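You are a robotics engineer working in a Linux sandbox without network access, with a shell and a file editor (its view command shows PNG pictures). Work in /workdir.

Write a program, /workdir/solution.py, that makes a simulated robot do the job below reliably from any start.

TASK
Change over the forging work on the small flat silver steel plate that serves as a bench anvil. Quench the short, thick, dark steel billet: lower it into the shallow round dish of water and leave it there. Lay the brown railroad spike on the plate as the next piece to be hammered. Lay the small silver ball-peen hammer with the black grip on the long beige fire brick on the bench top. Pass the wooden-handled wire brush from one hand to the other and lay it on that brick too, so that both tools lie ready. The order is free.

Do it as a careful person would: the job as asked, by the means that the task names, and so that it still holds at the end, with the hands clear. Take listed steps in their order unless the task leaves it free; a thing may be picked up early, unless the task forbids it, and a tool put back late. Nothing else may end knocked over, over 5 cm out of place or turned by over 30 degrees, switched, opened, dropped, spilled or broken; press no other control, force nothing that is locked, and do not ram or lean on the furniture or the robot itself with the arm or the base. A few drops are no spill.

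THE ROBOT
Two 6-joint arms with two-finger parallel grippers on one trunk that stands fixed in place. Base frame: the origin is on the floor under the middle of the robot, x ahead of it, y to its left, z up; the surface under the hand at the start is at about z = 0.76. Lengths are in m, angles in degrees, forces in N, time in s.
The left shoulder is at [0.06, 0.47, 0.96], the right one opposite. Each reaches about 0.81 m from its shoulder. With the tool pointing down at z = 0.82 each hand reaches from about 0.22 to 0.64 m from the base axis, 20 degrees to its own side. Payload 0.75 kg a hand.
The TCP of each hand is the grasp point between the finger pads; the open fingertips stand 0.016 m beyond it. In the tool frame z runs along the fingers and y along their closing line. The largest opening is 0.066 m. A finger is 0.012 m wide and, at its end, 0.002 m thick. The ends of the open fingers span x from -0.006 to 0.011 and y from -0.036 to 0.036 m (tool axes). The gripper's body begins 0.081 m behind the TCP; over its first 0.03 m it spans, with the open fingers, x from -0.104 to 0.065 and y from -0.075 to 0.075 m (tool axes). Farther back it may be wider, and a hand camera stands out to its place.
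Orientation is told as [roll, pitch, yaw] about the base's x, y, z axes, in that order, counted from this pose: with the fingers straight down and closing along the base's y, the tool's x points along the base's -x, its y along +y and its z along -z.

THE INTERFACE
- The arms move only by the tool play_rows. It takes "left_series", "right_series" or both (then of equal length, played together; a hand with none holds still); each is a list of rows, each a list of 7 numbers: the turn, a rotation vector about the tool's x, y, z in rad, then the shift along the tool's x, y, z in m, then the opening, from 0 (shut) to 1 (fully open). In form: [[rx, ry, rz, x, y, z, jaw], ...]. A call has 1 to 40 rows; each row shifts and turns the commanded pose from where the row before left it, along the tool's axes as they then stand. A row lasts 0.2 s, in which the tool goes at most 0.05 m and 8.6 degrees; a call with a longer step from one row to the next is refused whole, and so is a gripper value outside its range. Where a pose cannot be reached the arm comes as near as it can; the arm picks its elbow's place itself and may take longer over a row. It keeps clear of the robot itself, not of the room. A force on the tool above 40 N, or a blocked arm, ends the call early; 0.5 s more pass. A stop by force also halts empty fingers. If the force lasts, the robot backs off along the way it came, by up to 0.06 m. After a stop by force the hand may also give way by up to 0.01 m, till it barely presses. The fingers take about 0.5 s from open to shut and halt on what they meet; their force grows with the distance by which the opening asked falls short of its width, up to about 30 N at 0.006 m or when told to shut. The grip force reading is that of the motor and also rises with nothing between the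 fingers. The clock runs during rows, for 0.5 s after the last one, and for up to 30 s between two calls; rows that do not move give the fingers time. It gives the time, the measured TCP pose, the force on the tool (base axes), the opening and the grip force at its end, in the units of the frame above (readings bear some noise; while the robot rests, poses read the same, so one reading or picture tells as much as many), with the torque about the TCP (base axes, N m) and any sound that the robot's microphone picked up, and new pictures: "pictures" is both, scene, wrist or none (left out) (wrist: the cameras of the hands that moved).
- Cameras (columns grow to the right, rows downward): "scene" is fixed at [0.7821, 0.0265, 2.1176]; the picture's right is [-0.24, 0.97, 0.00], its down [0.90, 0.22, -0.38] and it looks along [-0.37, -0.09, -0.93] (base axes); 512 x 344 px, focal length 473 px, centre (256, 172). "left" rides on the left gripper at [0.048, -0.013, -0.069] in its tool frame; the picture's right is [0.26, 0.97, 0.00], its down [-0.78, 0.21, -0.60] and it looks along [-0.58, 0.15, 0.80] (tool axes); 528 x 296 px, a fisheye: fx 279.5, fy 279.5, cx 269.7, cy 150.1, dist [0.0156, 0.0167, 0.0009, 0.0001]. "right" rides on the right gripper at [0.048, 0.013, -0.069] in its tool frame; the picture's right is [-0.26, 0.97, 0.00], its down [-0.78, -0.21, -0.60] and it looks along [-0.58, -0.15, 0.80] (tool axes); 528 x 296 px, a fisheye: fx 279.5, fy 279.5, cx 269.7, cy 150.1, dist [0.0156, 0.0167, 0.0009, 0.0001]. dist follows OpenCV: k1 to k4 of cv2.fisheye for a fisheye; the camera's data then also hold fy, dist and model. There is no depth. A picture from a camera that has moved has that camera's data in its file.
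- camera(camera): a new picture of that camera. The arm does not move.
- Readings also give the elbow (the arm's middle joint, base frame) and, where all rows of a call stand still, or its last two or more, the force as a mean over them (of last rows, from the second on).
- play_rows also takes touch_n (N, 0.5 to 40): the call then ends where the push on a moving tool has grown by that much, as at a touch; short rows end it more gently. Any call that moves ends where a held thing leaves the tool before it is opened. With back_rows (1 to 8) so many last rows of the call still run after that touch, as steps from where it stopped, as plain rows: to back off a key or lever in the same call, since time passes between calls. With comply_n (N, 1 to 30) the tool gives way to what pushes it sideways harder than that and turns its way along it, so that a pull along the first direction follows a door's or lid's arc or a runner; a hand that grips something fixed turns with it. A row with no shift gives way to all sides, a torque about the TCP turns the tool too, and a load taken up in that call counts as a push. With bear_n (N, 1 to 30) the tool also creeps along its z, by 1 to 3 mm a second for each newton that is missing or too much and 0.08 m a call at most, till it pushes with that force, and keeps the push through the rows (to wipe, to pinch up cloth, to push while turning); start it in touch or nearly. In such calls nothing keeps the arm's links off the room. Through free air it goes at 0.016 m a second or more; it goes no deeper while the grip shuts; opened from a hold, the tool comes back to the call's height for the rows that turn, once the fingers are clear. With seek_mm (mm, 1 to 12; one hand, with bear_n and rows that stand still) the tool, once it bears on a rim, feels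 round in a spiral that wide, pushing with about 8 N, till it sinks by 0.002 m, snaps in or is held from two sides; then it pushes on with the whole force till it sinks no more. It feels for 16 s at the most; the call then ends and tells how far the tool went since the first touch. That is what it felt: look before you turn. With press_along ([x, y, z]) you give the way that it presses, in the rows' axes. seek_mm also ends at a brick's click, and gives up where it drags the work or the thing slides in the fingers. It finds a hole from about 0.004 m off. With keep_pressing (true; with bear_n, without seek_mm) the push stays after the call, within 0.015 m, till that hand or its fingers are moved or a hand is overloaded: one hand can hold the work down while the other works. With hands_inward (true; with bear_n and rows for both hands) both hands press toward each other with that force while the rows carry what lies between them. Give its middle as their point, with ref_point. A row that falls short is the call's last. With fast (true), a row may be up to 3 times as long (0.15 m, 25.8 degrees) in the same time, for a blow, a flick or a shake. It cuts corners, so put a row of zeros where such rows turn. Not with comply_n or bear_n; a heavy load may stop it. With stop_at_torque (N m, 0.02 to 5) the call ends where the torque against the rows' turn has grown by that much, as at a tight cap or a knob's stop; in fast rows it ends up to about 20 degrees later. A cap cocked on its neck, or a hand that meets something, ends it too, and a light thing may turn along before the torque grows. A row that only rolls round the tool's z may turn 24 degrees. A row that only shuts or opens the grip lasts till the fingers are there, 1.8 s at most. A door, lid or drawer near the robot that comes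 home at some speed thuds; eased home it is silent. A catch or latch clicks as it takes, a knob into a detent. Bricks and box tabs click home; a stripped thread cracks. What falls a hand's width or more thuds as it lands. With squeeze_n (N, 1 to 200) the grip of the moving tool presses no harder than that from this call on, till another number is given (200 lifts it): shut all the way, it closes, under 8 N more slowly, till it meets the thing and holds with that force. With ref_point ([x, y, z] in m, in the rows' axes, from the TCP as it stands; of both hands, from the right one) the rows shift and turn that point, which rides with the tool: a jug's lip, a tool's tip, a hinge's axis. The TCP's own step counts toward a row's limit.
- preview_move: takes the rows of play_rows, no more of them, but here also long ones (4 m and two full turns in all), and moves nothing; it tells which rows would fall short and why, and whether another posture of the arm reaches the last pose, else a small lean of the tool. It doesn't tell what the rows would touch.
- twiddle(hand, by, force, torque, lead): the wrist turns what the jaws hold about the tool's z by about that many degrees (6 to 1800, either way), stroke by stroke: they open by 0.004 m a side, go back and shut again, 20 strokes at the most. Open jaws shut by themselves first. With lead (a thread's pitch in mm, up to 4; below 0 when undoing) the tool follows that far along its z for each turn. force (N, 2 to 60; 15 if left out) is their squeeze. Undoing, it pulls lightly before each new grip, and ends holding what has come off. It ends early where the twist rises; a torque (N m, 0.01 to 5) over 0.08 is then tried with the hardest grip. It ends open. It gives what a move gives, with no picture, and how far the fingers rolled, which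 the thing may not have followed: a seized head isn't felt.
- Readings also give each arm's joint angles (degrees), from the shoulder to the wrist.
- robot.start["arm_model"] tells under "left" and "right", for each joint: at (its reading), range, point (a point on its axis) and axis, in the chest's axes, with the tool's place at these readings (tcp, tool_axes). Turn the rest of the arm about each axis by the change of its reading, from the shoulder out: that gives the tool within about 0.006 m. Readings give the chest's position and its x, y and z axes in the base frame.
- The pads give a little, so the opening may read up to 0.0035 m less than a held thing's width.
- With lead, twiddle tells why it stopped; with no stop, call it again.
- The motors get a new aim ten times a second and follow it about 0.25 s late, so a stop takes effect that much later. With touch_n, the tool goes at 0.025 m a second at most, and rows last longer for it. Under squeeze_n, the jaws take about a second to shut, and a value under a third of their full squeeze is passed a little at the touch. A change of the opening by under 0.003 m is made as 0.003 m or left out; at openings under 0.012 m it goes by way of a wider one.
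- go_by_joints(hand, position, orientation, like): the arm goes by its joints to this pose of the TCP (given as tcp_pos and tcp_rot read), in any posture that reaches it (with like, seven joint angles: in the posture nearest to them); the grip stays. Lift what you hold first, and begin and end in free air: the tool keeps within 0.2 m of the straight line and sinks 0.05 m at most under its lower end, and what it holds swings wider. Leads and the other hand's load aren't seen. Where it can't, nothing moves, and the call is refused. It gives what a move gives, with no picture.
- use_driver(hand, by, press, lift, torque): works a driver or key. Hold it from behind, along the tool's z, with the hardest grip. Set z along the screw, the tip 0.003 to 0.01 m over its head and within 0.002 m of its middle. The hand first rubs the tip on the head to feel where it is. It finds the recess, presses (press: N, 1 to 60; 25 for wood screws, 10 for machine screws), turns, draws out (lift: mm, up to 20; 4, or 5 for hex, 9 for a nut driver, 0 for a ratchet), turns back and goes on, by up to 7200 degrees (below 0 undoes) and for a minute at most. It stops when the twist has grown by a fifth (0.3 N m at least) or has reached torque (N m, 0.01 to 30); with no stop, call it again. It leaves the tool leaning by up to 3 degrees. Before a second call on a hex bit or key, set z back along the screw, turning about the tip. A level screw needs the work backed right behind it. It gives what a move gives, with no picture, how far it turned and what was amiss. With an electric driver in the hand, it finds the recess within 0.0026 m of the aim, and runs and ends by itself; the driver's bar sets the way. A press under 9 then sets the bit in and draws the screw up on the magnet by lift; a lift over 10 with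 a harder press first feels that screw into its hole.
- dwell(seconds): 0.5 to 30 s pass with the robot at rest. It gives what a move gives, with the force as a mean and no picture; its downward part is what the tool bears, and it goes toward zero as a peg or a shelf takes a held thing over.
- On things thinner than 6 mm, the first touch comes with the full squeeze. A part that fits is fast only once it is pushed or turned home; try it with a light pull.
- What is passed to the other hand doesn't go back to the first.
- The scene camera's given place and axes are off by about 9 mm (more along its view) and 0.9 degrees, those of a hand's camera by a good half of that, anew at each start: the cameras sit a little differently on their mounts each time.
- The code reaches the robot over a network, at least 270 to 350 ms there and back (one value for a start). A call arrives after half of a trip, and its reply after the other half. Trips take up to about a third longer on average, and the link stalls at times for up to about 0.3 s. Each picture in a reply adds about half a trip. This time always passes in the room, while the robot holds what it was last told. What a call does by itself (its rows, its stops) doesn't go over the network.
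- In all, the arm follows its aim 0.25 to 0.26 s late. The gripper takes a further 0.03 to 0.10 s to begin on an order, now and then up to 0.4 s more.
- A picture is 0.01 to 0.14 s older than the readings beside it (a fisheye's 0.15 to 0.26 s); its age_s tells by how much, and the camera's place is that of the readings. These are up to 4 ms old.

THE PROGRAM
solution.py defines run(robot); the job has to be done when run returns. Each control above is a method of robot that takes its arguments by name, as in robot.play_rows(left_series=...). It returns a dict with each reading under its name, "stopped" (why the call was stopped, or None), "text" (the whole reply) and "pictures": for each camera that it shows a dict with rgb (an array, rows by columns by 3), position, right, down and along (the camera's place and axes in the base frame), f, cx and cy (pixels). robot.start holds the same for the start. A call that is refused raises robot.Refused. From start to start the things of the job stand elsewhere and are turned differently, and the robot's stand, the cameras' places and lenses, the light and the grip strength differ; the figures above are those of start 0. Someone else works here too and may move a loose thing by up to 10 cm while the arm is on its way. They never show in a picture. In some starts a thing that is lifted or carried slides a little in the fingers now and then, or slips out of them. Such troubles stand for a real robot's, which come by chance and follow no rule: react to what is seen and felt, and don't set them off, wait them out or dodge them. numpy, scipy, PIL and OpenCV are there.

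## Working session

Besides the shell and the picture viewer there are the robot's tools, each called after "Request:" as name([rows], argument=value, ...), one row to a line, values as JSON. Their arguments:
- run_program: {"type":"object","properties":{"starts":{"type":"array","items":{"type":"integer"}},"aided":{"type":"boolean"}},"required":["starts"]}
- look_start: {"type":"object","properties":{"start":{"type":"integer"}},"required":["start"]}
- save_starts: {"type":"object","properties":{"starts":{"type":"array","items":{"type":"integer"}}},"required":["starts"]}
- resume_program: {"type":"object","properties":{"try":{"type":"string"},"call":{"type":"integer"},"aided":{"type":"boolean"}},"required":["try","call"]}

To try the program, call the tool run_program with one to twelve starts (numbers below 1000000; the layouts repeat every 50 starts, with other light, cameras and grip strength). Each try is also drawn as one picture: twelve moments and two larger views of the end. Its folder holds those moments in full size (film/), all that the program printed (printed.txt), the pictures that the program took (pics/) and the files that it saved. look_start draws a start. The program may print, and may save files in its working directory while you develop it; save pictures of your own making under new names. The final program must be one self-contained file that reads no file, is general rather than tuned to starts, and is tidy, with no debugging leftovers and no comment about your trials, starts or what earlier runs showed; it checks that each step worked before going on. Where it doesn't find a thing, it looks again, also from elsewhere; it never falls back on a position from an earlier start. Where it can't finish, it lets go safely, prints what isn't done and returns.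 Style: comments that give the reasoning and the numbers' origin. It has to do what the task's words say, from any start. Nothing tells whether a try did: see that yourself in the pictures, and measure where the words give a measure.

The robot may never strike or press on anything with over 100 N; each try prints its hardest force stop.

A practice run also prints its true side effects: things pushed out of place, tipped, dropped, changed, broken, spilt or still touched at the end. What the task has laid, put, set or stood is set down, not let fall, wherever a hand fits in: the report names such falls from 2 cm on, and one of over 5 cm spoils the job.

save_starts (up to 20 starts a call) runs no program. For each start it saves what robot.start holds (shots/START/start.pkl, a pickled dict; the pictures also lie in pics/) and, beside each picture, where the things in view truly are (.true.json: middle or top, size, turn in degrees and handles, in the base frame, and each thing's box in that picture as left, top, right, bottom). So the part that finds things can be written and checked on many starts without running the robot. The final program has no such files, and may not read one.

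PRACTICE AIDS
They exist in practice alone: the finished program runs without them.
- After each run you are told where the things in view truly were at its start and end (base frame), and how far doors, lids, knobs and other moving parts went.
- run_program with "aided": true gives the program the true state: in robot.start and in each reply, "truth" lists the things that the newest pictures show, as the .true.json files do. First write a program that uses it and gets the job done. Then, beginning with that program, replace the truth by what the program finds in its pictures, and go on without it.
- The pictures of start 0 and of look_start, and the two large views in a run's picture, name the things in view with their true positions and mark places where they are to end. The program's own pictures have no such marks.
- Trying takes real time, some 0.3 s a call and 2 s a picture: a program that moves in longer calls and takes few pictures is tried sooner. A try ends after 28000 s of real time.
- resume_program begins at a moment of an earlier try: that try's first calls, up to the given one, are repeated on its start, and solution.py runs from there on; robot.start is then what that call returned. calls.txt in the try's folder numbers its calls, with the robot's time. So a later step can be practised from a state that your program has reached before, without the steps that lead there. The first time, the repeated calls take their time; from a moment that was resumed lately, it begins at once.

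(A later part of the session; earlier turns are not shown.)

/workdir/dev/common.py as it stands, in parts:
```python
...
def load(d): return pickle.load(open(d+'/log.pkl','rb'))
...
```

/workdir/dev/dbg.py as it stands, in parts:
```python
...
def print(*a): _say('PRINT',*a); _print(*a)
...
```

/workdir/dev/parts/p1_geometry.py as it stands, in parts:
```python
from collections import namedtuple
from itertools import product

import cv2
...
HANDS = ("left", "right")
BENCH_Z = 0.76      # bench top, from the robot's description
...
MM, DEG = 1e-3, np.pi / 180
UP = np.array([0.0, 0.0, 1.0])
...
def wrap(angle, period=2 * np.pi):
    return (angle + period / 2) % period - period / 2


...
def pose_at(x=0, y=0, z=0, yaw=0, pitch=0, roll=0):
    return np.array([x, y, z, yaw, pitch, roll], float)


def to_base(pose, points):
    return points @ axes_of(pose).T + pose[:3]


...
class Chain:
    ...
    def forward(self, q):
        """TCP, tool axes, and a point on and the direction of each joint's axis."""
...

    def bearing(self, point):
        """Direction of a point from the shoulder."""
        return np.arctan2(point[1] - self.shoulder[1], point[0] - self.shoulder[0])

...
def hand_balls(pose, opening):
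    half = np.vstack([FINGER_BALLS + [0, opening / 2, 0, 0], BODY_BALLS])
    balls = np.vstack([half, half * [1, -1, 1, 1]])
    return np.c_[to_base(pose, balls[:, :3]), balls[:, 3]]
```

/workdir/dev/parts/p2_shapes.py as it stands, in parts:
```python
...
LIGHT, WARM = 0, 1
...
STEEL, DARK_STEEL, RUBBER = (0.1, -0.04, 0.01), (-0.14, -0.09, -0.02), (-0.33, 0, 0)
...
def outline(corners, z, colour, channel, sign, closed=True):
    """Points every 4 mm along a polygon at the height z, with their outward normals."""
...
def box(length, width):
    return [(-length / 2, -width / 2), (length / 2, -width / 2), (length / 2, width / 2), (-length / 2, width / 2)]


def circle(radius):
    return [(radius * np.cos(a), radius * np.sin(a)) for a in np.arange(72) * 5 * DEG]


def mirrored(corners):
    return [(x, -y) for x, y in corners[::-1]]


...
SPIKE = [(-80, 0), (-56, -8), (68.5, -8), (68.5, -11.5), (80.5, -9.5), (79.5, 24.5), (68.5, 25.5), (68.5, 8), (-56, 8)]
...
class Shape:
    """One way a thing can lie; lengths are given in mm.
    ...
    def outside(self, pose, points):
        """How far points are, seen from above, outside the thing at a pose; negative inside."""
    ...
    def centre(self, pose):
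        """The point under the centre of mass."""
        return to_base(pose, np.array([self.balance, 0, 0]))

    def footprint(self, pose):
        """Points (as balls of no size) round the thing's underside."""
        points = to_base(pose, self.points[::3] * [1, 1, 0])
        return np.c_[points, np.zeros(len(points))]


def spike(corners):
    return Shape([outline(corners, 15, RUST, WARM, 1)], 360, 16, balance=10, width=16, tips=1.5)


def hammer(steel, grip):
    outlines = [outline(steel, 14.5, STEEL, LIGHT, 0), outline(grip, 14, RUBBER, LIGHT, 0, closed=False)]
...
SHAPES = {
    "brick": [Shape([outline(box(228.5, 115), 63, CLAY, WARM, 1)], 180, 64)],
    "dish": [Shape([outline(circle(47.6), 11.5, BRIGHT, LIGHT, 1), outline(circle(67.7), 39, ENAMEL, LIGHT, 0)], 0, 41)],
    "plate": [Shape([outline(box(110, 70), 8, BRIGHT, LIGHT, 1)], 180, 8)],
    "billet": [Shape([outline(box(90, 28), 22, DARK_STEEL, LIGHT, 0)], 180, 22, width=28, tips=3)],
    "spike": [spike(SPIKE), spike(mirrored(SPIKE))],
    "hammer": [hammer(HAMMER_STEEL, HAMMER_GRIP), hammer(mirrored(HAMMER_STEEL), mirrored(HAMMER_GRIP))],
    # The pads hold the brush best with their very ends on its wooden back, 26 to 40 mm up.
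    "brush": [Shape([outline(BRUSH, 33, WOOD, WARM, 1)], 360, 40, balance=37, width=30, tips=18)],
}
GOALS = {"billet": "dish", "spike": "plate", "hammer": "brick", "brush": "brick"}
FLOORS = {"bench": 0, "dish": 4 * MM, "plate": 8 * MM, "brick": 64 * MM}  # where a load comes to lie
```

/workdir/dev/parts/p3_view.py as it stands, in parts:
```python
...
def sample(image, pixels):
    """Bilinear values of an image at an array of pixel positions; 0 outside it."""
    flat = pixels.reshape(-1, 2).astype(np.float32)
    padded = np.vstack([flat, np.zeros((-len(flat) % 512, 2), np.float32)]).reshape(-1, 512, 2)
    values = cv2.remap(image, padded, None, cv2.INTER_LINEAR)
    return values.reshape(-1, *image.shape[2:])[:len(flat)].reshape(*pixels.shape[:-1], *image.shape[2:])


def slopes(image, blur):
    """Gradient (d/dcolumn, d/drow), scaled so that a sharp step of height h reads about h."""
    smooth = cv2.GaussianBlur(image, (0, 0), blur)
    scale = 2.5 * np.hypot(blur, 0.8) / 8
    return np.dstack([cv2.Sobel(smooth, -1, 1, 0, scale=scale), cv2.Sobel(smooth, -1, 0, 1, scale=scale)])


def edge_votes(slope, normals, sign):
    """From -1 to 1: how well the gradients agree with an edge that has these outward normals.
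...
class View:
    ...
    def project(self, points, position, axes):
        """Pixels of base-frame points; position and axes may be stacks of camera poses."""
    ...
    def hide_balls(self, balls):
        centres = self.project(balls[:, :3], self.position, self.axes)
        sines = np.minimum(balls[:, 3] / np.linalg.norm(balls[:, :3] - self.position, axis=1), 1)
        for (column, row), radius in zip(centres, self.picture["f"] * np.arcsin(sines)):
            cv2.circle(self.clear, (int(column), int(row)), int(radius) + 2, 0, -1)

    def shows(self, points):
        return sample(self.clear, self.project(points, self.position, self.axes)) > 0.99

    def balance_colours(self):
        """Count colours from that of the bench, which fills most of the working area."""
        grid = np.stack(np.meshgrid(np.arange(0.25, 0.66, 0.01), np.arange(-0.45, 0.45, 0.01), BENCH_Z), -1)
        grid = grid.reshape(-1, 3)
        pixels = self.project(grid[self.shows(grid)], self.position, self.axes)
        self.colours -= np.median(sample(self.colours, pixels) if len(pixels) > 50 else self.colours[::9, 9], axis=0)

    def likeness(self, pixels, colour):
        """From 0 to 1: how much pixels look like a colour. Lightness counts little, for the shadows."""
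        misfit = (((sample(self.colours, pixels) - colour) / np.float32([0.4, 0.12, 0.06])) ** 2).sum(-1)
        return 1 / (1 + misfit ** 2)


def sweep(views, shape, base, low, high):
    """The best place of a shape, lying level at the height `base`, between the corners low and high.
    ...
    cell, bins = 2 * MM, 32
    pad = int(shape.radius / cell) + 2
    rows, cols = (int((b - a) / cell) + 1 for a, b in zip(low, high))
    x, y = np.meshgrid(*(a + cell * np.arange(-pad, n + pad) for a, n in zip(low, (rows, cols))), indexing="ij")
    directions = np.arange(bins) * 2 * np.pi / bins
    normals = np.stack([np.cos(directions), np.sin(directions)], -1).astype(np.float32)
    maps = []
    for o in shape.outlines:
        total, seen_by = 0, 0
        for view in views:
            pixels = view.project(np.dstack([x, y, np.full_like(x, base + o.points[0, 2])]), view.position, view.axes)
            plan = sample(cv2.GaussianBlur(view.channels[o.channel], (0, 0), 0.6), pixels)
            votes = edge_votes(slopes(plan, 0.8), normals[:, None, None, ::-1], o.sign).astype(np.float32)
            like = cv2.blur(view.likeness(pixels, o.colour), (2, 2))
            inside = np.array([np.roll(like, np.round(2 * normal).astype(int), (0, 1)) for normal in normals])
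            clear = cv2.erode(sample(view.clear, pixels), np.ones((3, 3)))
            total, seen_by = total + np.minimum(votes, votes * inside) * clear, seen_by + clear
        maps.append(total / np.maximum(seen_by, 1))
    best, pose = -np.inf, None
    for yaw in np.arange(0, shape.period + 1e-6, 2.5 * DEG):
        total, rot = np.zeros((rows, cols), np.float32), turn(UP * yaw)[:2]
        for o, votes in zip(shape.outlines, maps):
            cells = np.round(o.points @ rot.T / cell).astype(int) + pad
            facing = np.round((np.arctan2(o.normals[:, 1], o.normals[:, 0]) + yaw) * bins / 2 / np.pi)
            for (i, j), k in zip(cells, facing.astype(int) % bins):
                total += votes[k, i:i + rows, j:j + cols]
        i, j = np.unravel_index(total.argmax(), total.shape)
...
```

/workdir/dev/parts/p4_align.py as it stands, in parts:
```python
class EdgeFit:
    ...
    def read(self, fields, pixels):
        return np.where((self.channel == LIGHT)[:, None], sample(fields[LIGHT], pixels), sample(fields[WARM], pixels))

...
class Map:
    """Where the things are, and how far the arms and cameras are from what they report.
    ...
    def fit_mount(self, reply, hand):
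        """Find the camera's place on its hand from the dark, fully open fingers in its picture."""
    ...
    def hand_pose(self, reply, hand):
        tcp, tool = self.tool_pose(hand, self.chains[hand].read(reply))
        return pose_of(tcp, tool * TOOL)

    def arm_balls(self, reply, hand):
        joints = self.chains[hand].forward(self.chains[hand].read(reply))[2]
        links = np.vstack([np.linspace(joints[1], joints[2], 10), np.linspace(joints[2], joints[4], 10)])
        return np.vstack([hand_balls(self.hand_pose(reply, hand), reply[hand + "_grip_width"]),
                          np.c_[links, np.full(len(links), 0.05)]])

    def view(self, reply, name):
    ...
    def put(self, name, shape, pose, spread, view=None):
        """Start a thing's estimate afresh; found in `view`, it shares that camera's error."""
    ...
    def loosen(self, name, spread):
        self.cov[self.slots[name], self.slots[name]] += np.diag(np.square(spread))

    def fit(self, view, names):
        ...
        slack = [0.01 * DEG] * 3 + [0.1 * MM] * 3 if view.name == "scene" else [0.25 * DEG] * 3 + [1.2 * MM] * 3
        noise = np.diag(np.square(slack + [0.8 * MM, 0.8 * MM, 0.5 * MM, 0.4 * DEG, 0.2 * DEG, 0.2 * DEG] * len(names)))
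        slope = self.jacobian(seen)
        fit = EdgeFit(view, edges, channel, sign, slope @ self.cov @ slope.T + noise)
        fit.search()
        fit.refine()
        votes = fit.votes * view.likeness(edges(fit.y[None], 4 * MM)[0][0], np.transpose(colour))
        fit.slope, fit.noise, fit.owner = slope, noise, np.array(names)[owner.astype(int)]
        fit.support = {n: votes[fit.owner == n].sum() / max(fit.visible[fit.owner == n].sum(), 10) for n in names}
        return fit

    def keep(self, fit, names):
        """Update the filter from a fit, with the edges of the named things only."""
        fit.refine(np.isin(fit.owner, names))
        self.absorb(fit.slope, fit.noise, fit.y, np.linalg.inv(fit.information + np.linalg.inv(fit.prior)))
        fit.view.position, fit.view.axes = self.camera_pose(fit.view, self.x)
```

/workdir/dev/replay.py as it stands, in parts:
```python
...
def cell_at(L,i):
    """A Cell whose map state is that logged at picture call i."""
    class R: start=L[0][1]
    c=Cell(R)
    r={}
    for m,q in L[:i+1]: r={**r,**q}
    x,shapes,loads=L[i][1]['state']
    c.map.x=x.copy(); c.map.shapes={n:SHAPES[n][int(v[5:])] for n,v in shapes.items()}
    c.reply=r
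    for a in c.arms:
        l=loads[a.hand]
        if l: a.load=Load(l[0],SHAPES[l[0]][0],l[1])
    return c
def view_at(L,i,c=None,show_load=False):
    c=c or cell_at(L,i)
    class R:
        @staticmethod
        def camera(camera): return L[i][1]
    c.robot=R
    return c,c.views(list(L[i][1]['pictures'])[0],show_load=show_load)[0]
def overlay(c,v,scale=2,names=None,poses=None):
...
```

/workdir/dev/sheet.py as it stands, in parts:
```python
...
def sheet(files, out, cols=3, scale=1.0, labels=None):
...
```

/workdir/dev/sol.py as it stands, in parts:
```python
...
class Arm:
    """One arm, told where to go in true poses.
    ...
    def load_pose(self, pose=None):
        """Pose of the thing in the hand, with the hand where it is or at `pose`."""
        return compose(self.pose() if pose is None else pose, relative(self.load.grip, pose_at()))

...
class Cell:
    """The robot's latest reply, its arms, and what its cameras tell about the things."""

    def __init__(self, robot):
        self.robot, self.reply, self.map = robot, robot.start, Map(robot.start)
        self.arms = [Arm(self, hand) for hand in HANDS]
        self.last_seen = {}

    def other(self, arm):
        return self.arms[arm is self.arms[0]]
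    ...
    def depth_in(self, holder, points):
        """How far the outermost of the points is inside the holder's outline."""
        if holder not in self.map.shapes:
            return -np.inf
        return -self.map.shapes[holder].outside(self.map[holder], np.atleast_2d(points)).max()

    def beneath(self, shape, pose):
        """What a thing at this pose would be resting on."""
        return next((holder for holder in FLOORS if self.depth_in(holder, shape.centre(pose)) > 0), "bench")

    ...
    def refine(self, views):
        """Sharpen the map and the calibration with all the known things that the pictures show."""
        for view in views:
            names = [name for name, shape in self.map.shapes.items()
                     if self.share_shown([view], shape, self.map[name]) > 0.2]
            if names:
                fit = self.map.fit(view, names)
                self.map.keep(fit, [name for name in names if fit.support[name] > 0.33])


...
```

View /workdir/dev/a.png

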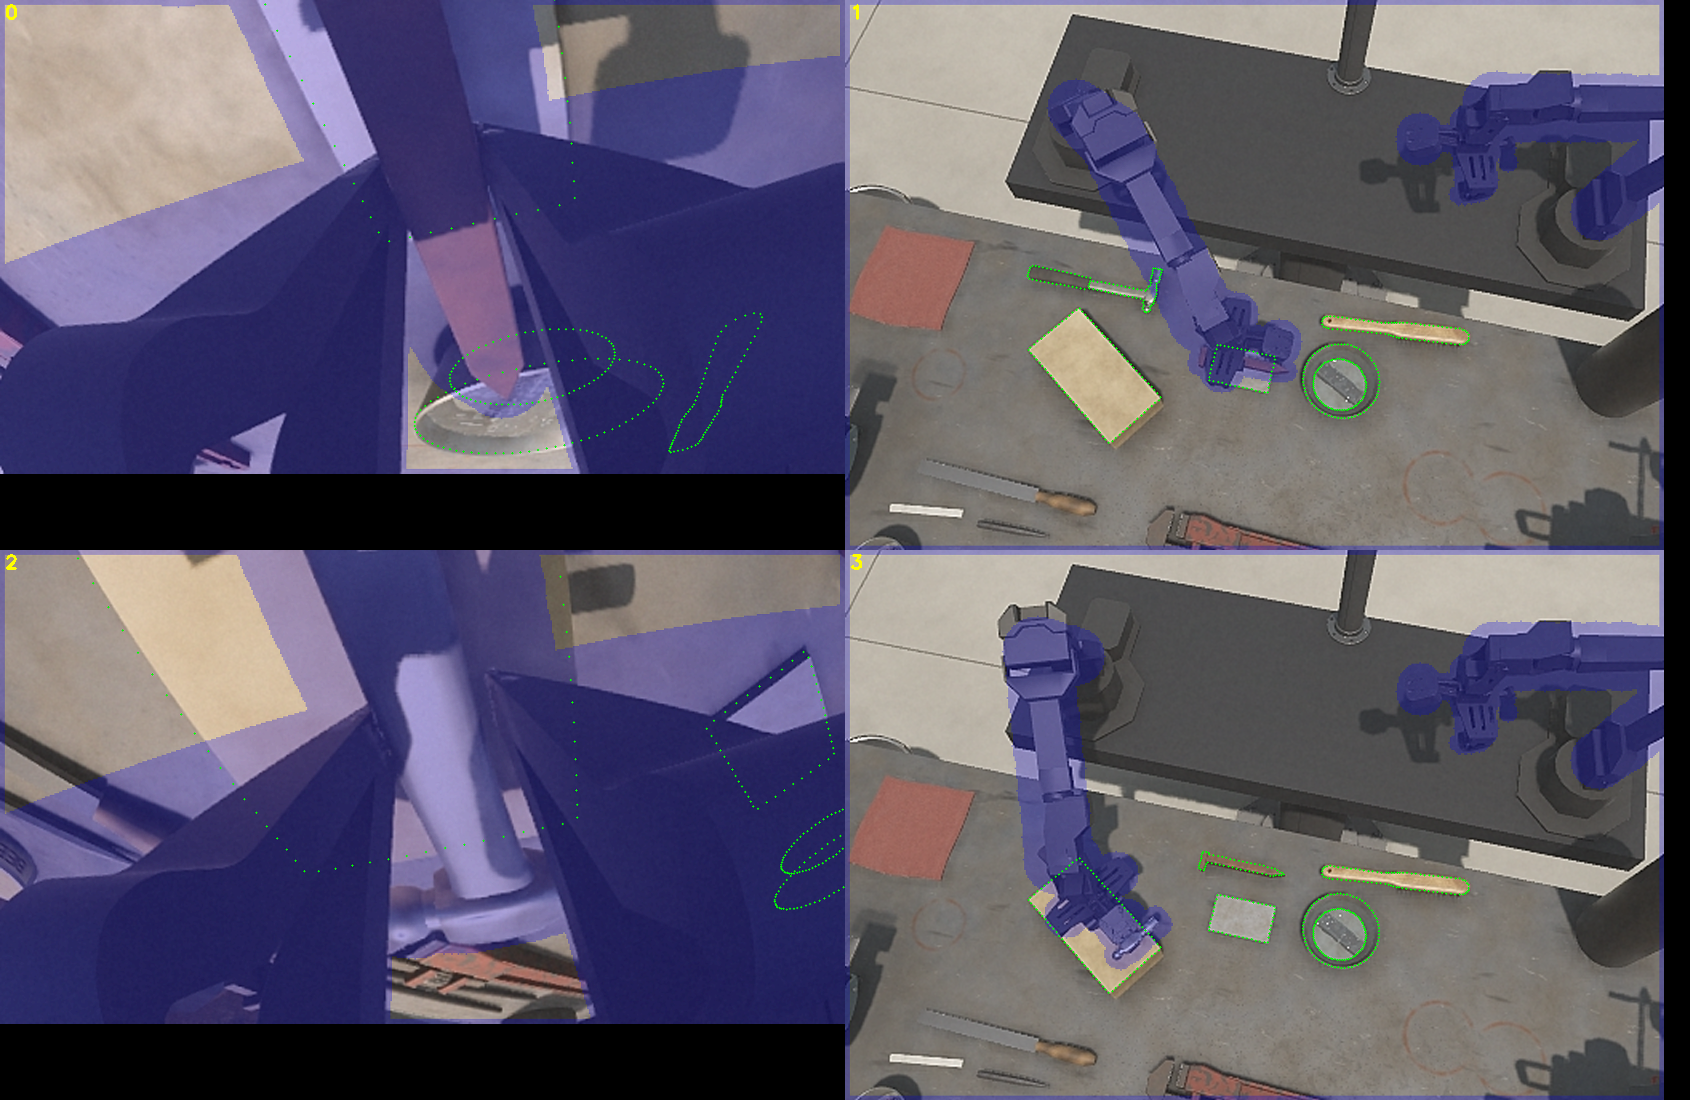

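```bash
cd /workdir; ls -l --time-style=full-iso runs/011_start0/pics | awk '{print $7,$9}' | grep png | sed -n '1,60p' | tr '\n' ' '; echo; head -30 runs/011_start0/calls.txt | cut -c1-150; ls runs; cd dev; python3 -c "
from replay import *
ims=[]
L=load('../runs/011_start3')
for i in (12,):
    c,v=view_at(L,i); ims.append(overlay(c,v))
L=load('../runs/011_start0')
for i in (12,31,211):
    c,v=view_at(L,i); ims.append(overlay(c,v))
sheet(ims,'a.png',cols=2,scale=.8)
"
```

```text
00:00:00.000000000 000_left.png 00:00:00.000000000 000_right.png 00:00:00.000000000 000_scene.png 00:00:00.000000000 004_scene.png 00:00:00.000000000 007_right.png 00:00:00.000000000 009_right.png 00:00:00.000000000 010_right.png 00:00:00.000000000 013_right.png 00:00:00.000000000 016_right.png 00:00:00.000000000 028_right.png 00:00:00.000000000 029_scene.png 00:00:00.000000000 038_scene.png 00:00:00.000000000 041_right.png 00:00:00.000000000 054_right.png 00:00:00.000000000 055_scene.png 00:00:00.000000000 068_scene.png 00:00:00.000000000 070_right.png 00:00:00.000000000 085_right.png 00:00:00.000000000 086_scene.png 00:00:00.000000000 097_scene.png 00:00:00.000000000 099_right.png 00:00:00.000000000 110_right.png 00:00:00.000000000 111_scene.png 00:00:00.000000000 121_scene.png 00:00:00.000000000 123_right.png 00:00:00.000000000 135_right.png 00:00:00.000000000 136_scene.png 00:00:00.000000000 146_scene.png 00:00:00.000000000 148_right.png 00:00:00.000000000 162_right.png 00:00:00.000000000 163_scene.png 00:00:00.000000000 172_scene.png 00:00:00.000000000 174_right.png 00:00:00.000000000 184_right.png 00:00:00.000000000 185_scene.png 00:00:00.000000000 194_scene.png 00:00:00.000000000 196_right.png 00:00:00.000000000 206_right.png 00:00:00.000000000 207_scene.png 00:00:00.000000000 215_scene.png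 00:00:00.000000000 217_right.png 00:00:00.000000000 227_right.png 00:00:00.000000000 228_scene.png 00:00:00.000000000 236_scene.png 00:00:00.000000000 238_left.png 00:00:00.000000000 240_left.png 00:00:00.000000000 241_left.png 00:00:00.000000000 243_left.png 00:00:00.000000000 245_left.png 00:00:00.000000000 260_right.png 00:00:00.000000000 261_left.png 00:00:00.000000000 262_scene.png 00:00:00.000000000 275_right.png 00:00:00.000000000 276_scene.png 
1 3.7 s play_rows
2 7.0 s play_rows
3 7.3 s camera
4 19.7 s play_rows
5 20.0 s camera
6 23.8 s play_rows
7 24.1 s camera
8 24.7 s camera
9 28.0 s play_rows
10 28.3 s camera
11 31.4 s play_rows
12 31.7 s camera
13 34.1 s play_rows
14 35.8 s play_rows
15 37.3 s play_rows
16 39.6 s play_rows
17 41.2 s play_rows
18 43.7 s play_rows
19 45.2 s play_rows
20 49.0 s play_rows
21 49.4 s camera
22 49.9 s camera
23 52.4 s play_rows
24 53.8 s play_rows
25 55.4 s play_rows
26 57.1 s play_rows
27 59.4 s play_rows
28 63.3 s play_rows
29 63.6 s camera
30 68.8 s play_rows
003_start0
004_start0
005_start1
005_start2
005_start3
005_start4
006_start12
006_start14
006_start18
006_start5
006_start7
006_start8
007_start3
008_start3
009_start3
010_start3
011_start0
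011_start3
```

View /workdir/dev/a.png

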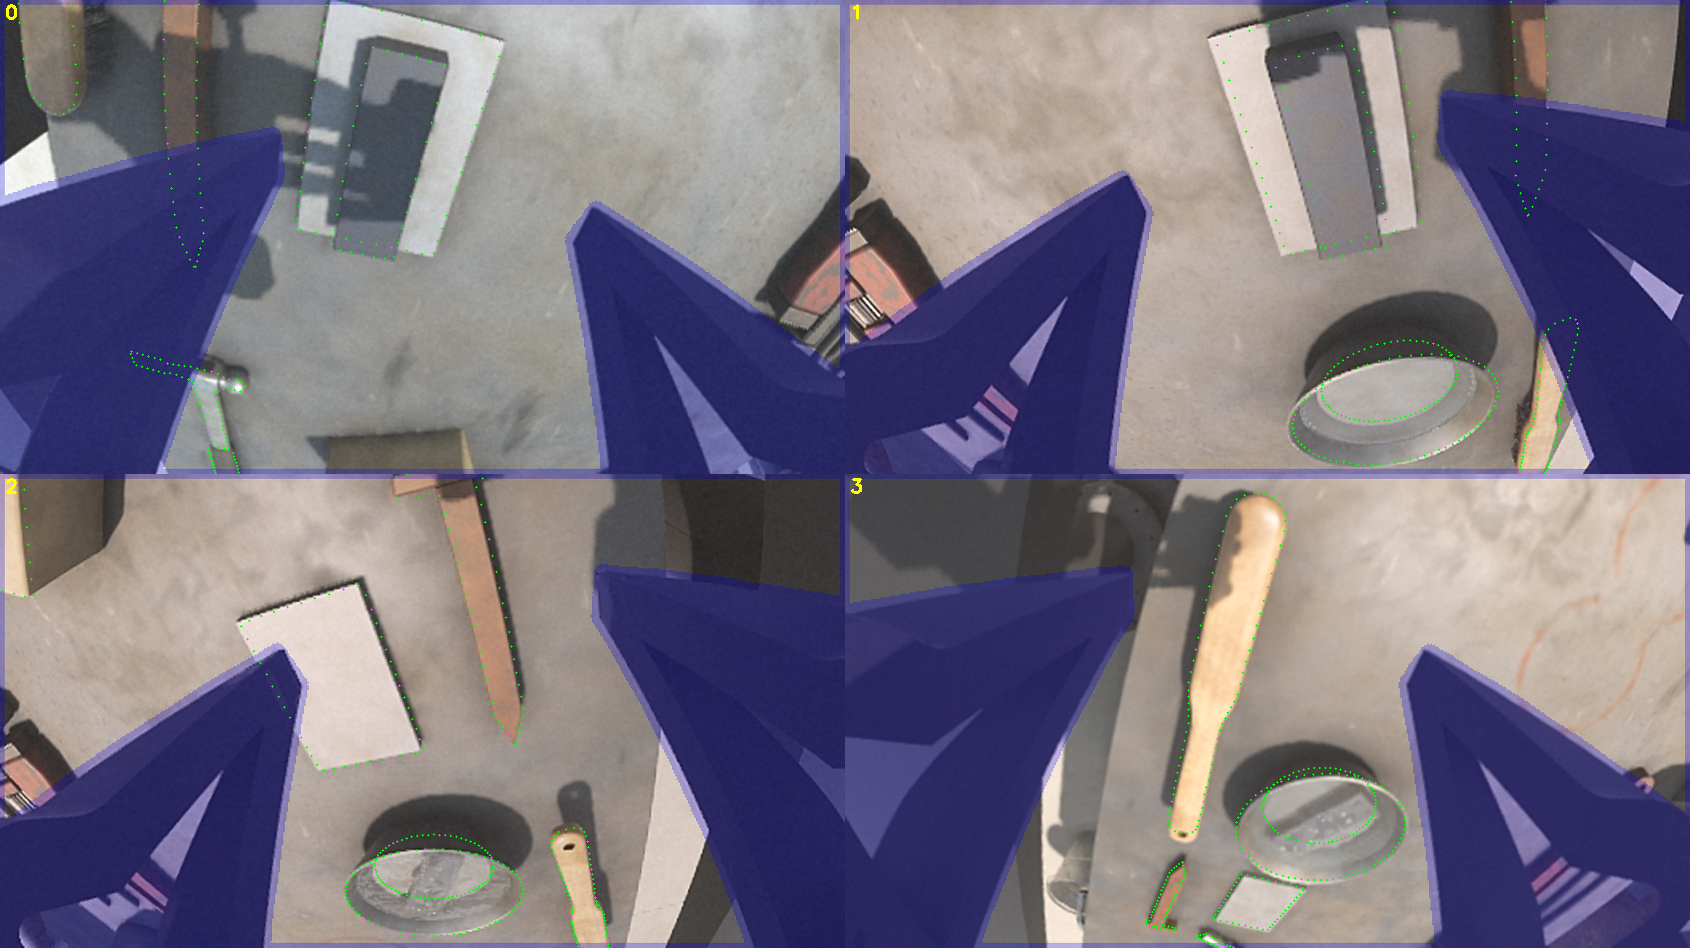

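```bash
cd /workdir/dev; cp -r parts old/parts_v2; python3 - <<'EOF'
import re
def sub(f,a,b):
    s=open(f).read(); assert s.count(a)==1,(f,a,s.count(a)); open(f,'w').write(s.replace(a,b))
f='parts/p1_geometry.py'
sub(f,"from collections import namedtuple\n","from collections import namedtuple\nfrom copy import copy\n")
f='parts/p2_shapes.py'
sub(f,'''        return np.c_[points, np.zeros(len(points))]
''','''        return np.c_[points, np.zeros(len(points))]

    def body(self, pose):
        """Balls that cover the thing with 4 mm to spare."""
        inside = (self.points - 7 * MM * self.normals) * [1, 1, 0]
        points = np.vstack([inside + UP * z for z in (7 * MM, self.top - 7 * MM)])
        return np.c_[to_base(pose, points), np.full(len(points), 11 * MM)]
''')
sub(f,'''    "billet": [Shape([outline(box(90, 28), 22, DARK_STEEL, LIGHT, 0)], 180, 22, width=28, tips=3)],
    "spike": [spike(SPIKE), spike(mirrored(SPIKE))],
''','')
sub(f,'''balance=37, width=30, tips=18)],
}
GOALS = {"billet": "dish", "spike": "plate", "hammer": "brick", "brush": "brick"}''','''balance=37, width=30, tips=18)],
    "spike": [spike(SPIKE), spike(mirrored(SPIKE))],
    "billet": [Shape([outline(box(90, 28), 22, DARK_STEEL, LIGHT, 0)], 180, 22, width=28, tips=3)],
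}
GOALS = {"hammer": "brick", "brush": "brick", "billet": "dish", "spike": "plate"}''')
f='parts/p3_view.py'
sub(f,'''            cv2.circle(self.clear, (int(column), int(row)), int(radius) + 2, 0, -1)
''','''            cv2.circle(self.clear, (round(column), round(row)), int(radius) + 1, 0, -1)

    def without(self, points):
        """A copy in which the edges through these points don't count."""
        view = copy(self)
        view.clear = self.clear.copy()
        view.hide_balls(np.c_[points, np.full(len(points), 3 * MM)])
        return view
''')
sub(f,'''        total, seen_by = 0, 0
        for view in views:
            pixels = view.project(np.dstack([x, y, np.full_like(x, base + o.points[0, 2])]), view.position, view.axes)
            plan = sample(cv2.GaussianBlur(view.channels[o.channel], (0, 0), 0.6), pixels)
            votes = edge_votes(slopes(plan, 0.8), normals[:, None, None, ::-1], o.sign).astype(np.float32)
            like = cv2.blur(view.likeness(pixels, o.colour), (2, 2))
            inside = np.array([np.roll(like, np.round(2 * normal).astype(int), (0, 1)) for normal in normals])
            clear = cv2.erode(sample(view.clear, pixels), np.ones((3, 3)))
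            total, seen_by = total + np.minimum(votes, votes * inside) * clear, seen_by + clear
        maps.append(total / np.maximum(seen_by, 1))
''','''        total, seen_by = np.zeros((bins, *x.shape), np.float32), 0
        for view in views:
            pixels = view.project(np.dstack([x, y, np.full_like(x, base + o.points[0, 2])]), view.position, view.axes)
            slope = slopes(sample(cv2.GaussianBlur(view.channels[o.channel], (0, 0), 0.6), pixels), 0.8)
            like = cv2.blur(view.likeness(pixels, o.colour), (2, 2))
            clear = cv2.erode(sample(view.clear, pixels), np.ones((3, 3)))
            for layer, normal in zip(total, normals):
                votes = edge_votes(slope, normal[::-1], o.sign)
                layer += np.minimum(votes, votes * np.roll(like, np.round(2 * normal).astype(int), (0, 1))) * clear
            seen_by = seen_by + clear
        total /= np.maximum(seen_by, 1)
        maps.append(total)
''')
f='parts/p4_align.py'
sub(f,'''    def arm_balls(self, reply, hand):
        joints = self.chains[hand].forward(self.chains[hand].read(reply))[2]
        links = np.vstack([np.linspace(joints[1], joints[2], 10), np.linspace(joints[2], joints[4], 10)])
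        return np.vstack([hand_balls(self.hand_pose(reply, hand), reply[hand + "_grip_width"]),
                          np.c_[links, np.full(len(links), 0.05)]])
''','''    def arm_balls(self, reply, hand):
        return np.vstack([hand_balls(self.hand_pose(reply, hand), reply[hand + "_grip_width"]),
                          self.chains[hand].link_balls(self.chains[hand].read(reply))])
''')
sub(f,'''        fit.support = {n: votes[fit.owner == n].sum() / max(fit.visible[fit.owner == n].sum(), 10) for n in names}
''','''        fit.shown = {name: fit.visible[fit.owner == name].sum() for name in names}
        fit.support = {name: votes[fit.owner == name].sum() / max(fit.shown[name], 10) for name in names}
''')
f='parts/p1_geometry.py'
sub(f,'''    def bearing(self, point):''','''    def link_balls(self, q):
        """The upper arm and the forearm as balls (x, y, z, radius)."""
        shoulder, elbow, wrist = self.forward(q)[2][[1, 2, 4]]
        points = np.vstack([np.linspace(shoulder, elbow, 10), np.linspace(elbow, wrist, 10)])
        return np.c_[points, np.full(len(points), 0.05)]

    def bearing(self, point):''')
EOF
cat > parts/p6_cell.py <<'EOF'


# ------------------------------------------------------------------- looking

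WORK_AREA = np.array([(0.2, -0.56), (0.74, 0.52)])  # the part of the bench that the arms reach
SHIFT = 0.12                                        # someone may move a thing by 0.1 m
LEVEL = np.array([3 * MM, 3 * MM, 0.3 * MM, 2 * DEG, 0.1 * DEG, 0.1 * DEG])  # doubt about a thing just found
# Share of the visible outline that has to be found. In clear view a thing gets 0.35 to 0.8, and the
# likeliest mistake under 0.25; the plain shapes of plate and billet have better doubles.
CONVINCING = {"brick": 0.28, "dish": 0.28, "plate": 0.42, "billet": 0.36, "spike": 0.25, "hammer": 0.28, "brush": 0.28}


class Cell:
    """The robot's latest reply, its arms, and what its cameras tell about the things."""

    def __init__(self, robot):
        self.robot, self.reply, self.map = robot, robot.start, Map(robot.start)
        self.arms = [Arm(self, hand) for hand in HANDS]
        self.expected = set()  # things that should lie where the map last had them
        self.unused_cameras = set(HANDS)
        for hand in HANDS:
            self.map.fit_mount(self.reply, hand)

    def other(self, arm):
        return self.arms[arm is self.arms[0]]

    def picture(self, camera):
        self.reply = {**self.reply, **self.robot.camera(camera=camera)}
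        # At the start the dark fingers may have been seen against the robot's dark stand.
        if camera in self.unused_cameras:
            self.unused_cameras.remove(camera)
            self.map.fit_mount(self.reply, camera)
        return self.map.view(self.reply, camera)

    def views(self, *cameras, show_load=False):
        """New pictures, with the robot and what it holds masked out."""
        views = [self.picture(camera) for camera in cameras]
        for view in views:
            for arm in self.arms:
                if arm.load and not show_load:
                    view.hide_balls(arm.load.shape.body(arm.load_pose()))
            view.balance_colours()
        return views

    def note(self, name, shape, pose, view=None):
        self.map.put(name, shape, pose, LEVEL, view)
        self.expected.add(name)

    def forget(self, name):
        self.map.shapes.pop(name, None)

    def depth_in(self, holder, points):
        """How far the outermost of the points is inside the holder's outline."""
        if holder not in self.map.shapes:
            return -np.inf
        return -self.map.shapes[holder].outside(self.map[holder], np.atleast_2d(points)).max()

    def beneath(self, shape, pose):
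        """What a thing at this pose would be resting on."""
        return next((holder for holder in FLOORS if self.depth_in(holder, shape.centre(pose)) > 0), "bench")

    def share_shown(self, views, shape, pose):
        points = to_base(pose, shape.points)
        return np.any([view.shows(points) for view in views], axis=0).mean()

    def convincing(self, name, views, found, shape, pose):
        """A mistake hardly falls just where the thing is expected, so there a thing in shadow passes too."""
        expected = name in self.expected and np.linalg.norm(pose[:2] - self.map[name][:2]) < 15 * MM
        return found > CONVINCING[name] * (0.55 if expected else 1) * max(self.share_shown(views, shape, pose), 0.35)

    def search(self, name, views, area):
        """Look for a thing in an area, in all the ways that it may lie, on the bench or on another thing."""
        for other, shape in self.map.shapes.items():  # an edge belongs to one thing only
            views = [view.without(to_base(self.map[other], shape.points)) for view in views]
        options = []
        for holder, shape in product(FLOORS if name in GOALS else ["bench"], SHAPES[name]):
            low, high = area
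            if holder != "bench":
                if holder not in self.map.shapes:
                    continue
                middle, reach = self.map[holder][:2], self.map.shapes[holder].radius + shape.balance
                low, high = np.maximum(low, middle - reach), np.minimum(high, middle + reach)
            if (high > low).all():
                found, pose = sweep(views, shape, BENCH_Z + FLOORS[holder], low, high)
                if self.convincing(name, views, found, shape, pose):
                    rests = name not in GOALS or self.beneath(shape, pose) == holder
                    options.append((found * (1 if rests else 0.7) * (1 if shape is SHAPES[name][0] else 0.95), shape, pose))
        if options:
            self.note(name, *max(options, key=lambda option: option[0])[1:], views[0])
        return bool(options)

    def still_there(self, name, views):
        """Whether the best match round a thing's known place is that place."""
        shape, known = self.map.shapes[name], self.map[name]
        found, pose = sweep(views, shape, known[2], known[:2] - SHIFT, known[:2] + SHIFT)
        shift = pose_at(*(pose - known)[:2], yaw=wrap(pose[3] - known[3], shape.period) if shape.period else 0)
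        if np.linalg.norm(shift[:2]) > 12 * MM or abs(shift[3]) > 8 * DEG:
            return False
        self.map.loosen(name, 0.7 * shift)
        return self.convincing(name, views, found, shape, pose)

    def follow(self, name, views):
        """Check a thing's place, or find its new one close by; tells whether that worked."""
        if name in self.map.shapes and self.still_there(name, views):
            return True
        self.forget(name)
        return self.search(name, views, self.map[name][:2] + [[-SHIFT], [SHIFT]])

    def seems_moved(self, name, views):
        """For a thing that the hand mostly hides: whether its edges are missing where they should show."""
        fits = [self.map.fit(view, [name]) for view in views]
        shown = sum(fit.shown[name] for fit in fits)
        return shown > 8 and sum(fit.support[name] * fit.shown[name] for fit in fits) / shown < 0.25

    def refine(self, views):
        """Sharpen the map and the calibration with all the known things that the pictures show."""
        sharpened = set()
        for view in views:
            names = [name for name, shape in self.map.shapes.items()
                     if self.share_shown([view], shape, self.map[name]) > 0.2]
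            if names:
                fit = self.map.fit(view, names)
                names = [name for name in names if fit.support[name] > 0.33]
                self.map.keep(fit, names)
                sharpened.update(names)
        return sharpened
EOF
cat > t_dest.py <<'EOF'
from replay import *
rng=np.random.default_rng(0)
ims=[]
for run,pairs in (('011_start0',[(21,'dish'),(41,'plate'),(109,'plate'),(133,'brick'),(193,'brick'),(238,'brick')]),('011_start3',[(136,'brick'),(176,'brick')])):
    L=load('../runs/'+run)
    for i,n in pairs:
        c=cell_at(L,i); c.unused_cameras=set()
        c.map.cov=np.diag(np.full(len(c.map.x),1e-8)); c.map.loosen(n,LEVEL*.6)
        vs=[view_at(L,k,c)[1] for k in (i,i+1)]
        ims.append(overlay(c,vs[0],1))
        def sc():
            fits=[c.map.fit(v,[n]) for v in vs]; sh=sum(f.shown[n] for f in fits)
            return [(int(f.shown[n]),round(float(f.support[n]),2)) for f in fits], sum(f.support[n]*f.shown[n] for f in fits)/max(sh,1)
        t=sc(); p=c.map[n]; out=[]
        for k in range(14):
            a=rng.uniform(0,6.28); d=rng.uniform(.03,.1)
            c.map.x[c.map.slots[n]]=p+pose_at(d*np.cos(a),d*np.sin(a)); out.append(sc()[1])
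        print(run,i,n,t[0],round(t[1],2),np.round(np.sort(out)*100))
sheet(ims,'a.png',cols=3,scale=1)
EOF
sed -i 's/    c=Cell(R)/    c=Cell(R); c.unused_cameras=set(); c.expected=set(SHAPES)/' replay.py
python3 t_dest.py
```

```text
011_start0 21 dish [(27, 0.73), (112, 0.73)] 0.73 [ 0.  1.  2.  2.  3.  4.  4.  4.  6.  6.  7.  7. 10. 12.]
011_start0 41 plate [(20, 0.76), (21, 0.9)] 0.83 [ 0.  0.  0.  0.  0.  1.  1.  1.  1.  2.  2.  2.  4. 24.]
011_start0 109 plate [(19, 0.75), (19, 0.9)] 0.82 [ 0.  0.  0.  0.  1.  1.  1.  1.  2.  3.  4. 11. 23. 52.]
011_start0 133 brick [(23, 0.3), (84, 0.58)] 0.52 [ 0.  0.  0.  0.  0.  0.  0.  0.  0.  1.  1.  1. 28. 44.]
011_start0 193 brick [(24, 0.32), (84, 0.58)] 0.52 [ 0.  0.  0.  0.  0.  0.  0.  5.  5.  6.  6.  7. 28. 35.]
011_start0 238 brick [(9, 0.46), (102, 0.73)] 0.71 [0. 0. 0. 0. 0. 0. 0. 1. 1. 1. 2. 4. 6. 9.]
011_start3 136 brick [(27, 0.36), (71, 0.76)] 0.65 [ 0.  0.  0.  0.  0.  1.  1.  1.  1. 10. 14. 17. 32. 36.]
011_start3 176 brick [(13, 0.73), (94, 0.56)] 0.58 [ 0.  1.  1.  1.  2.  2.  3.  4.  4.  5.  6. 19. 20. 43.]
```

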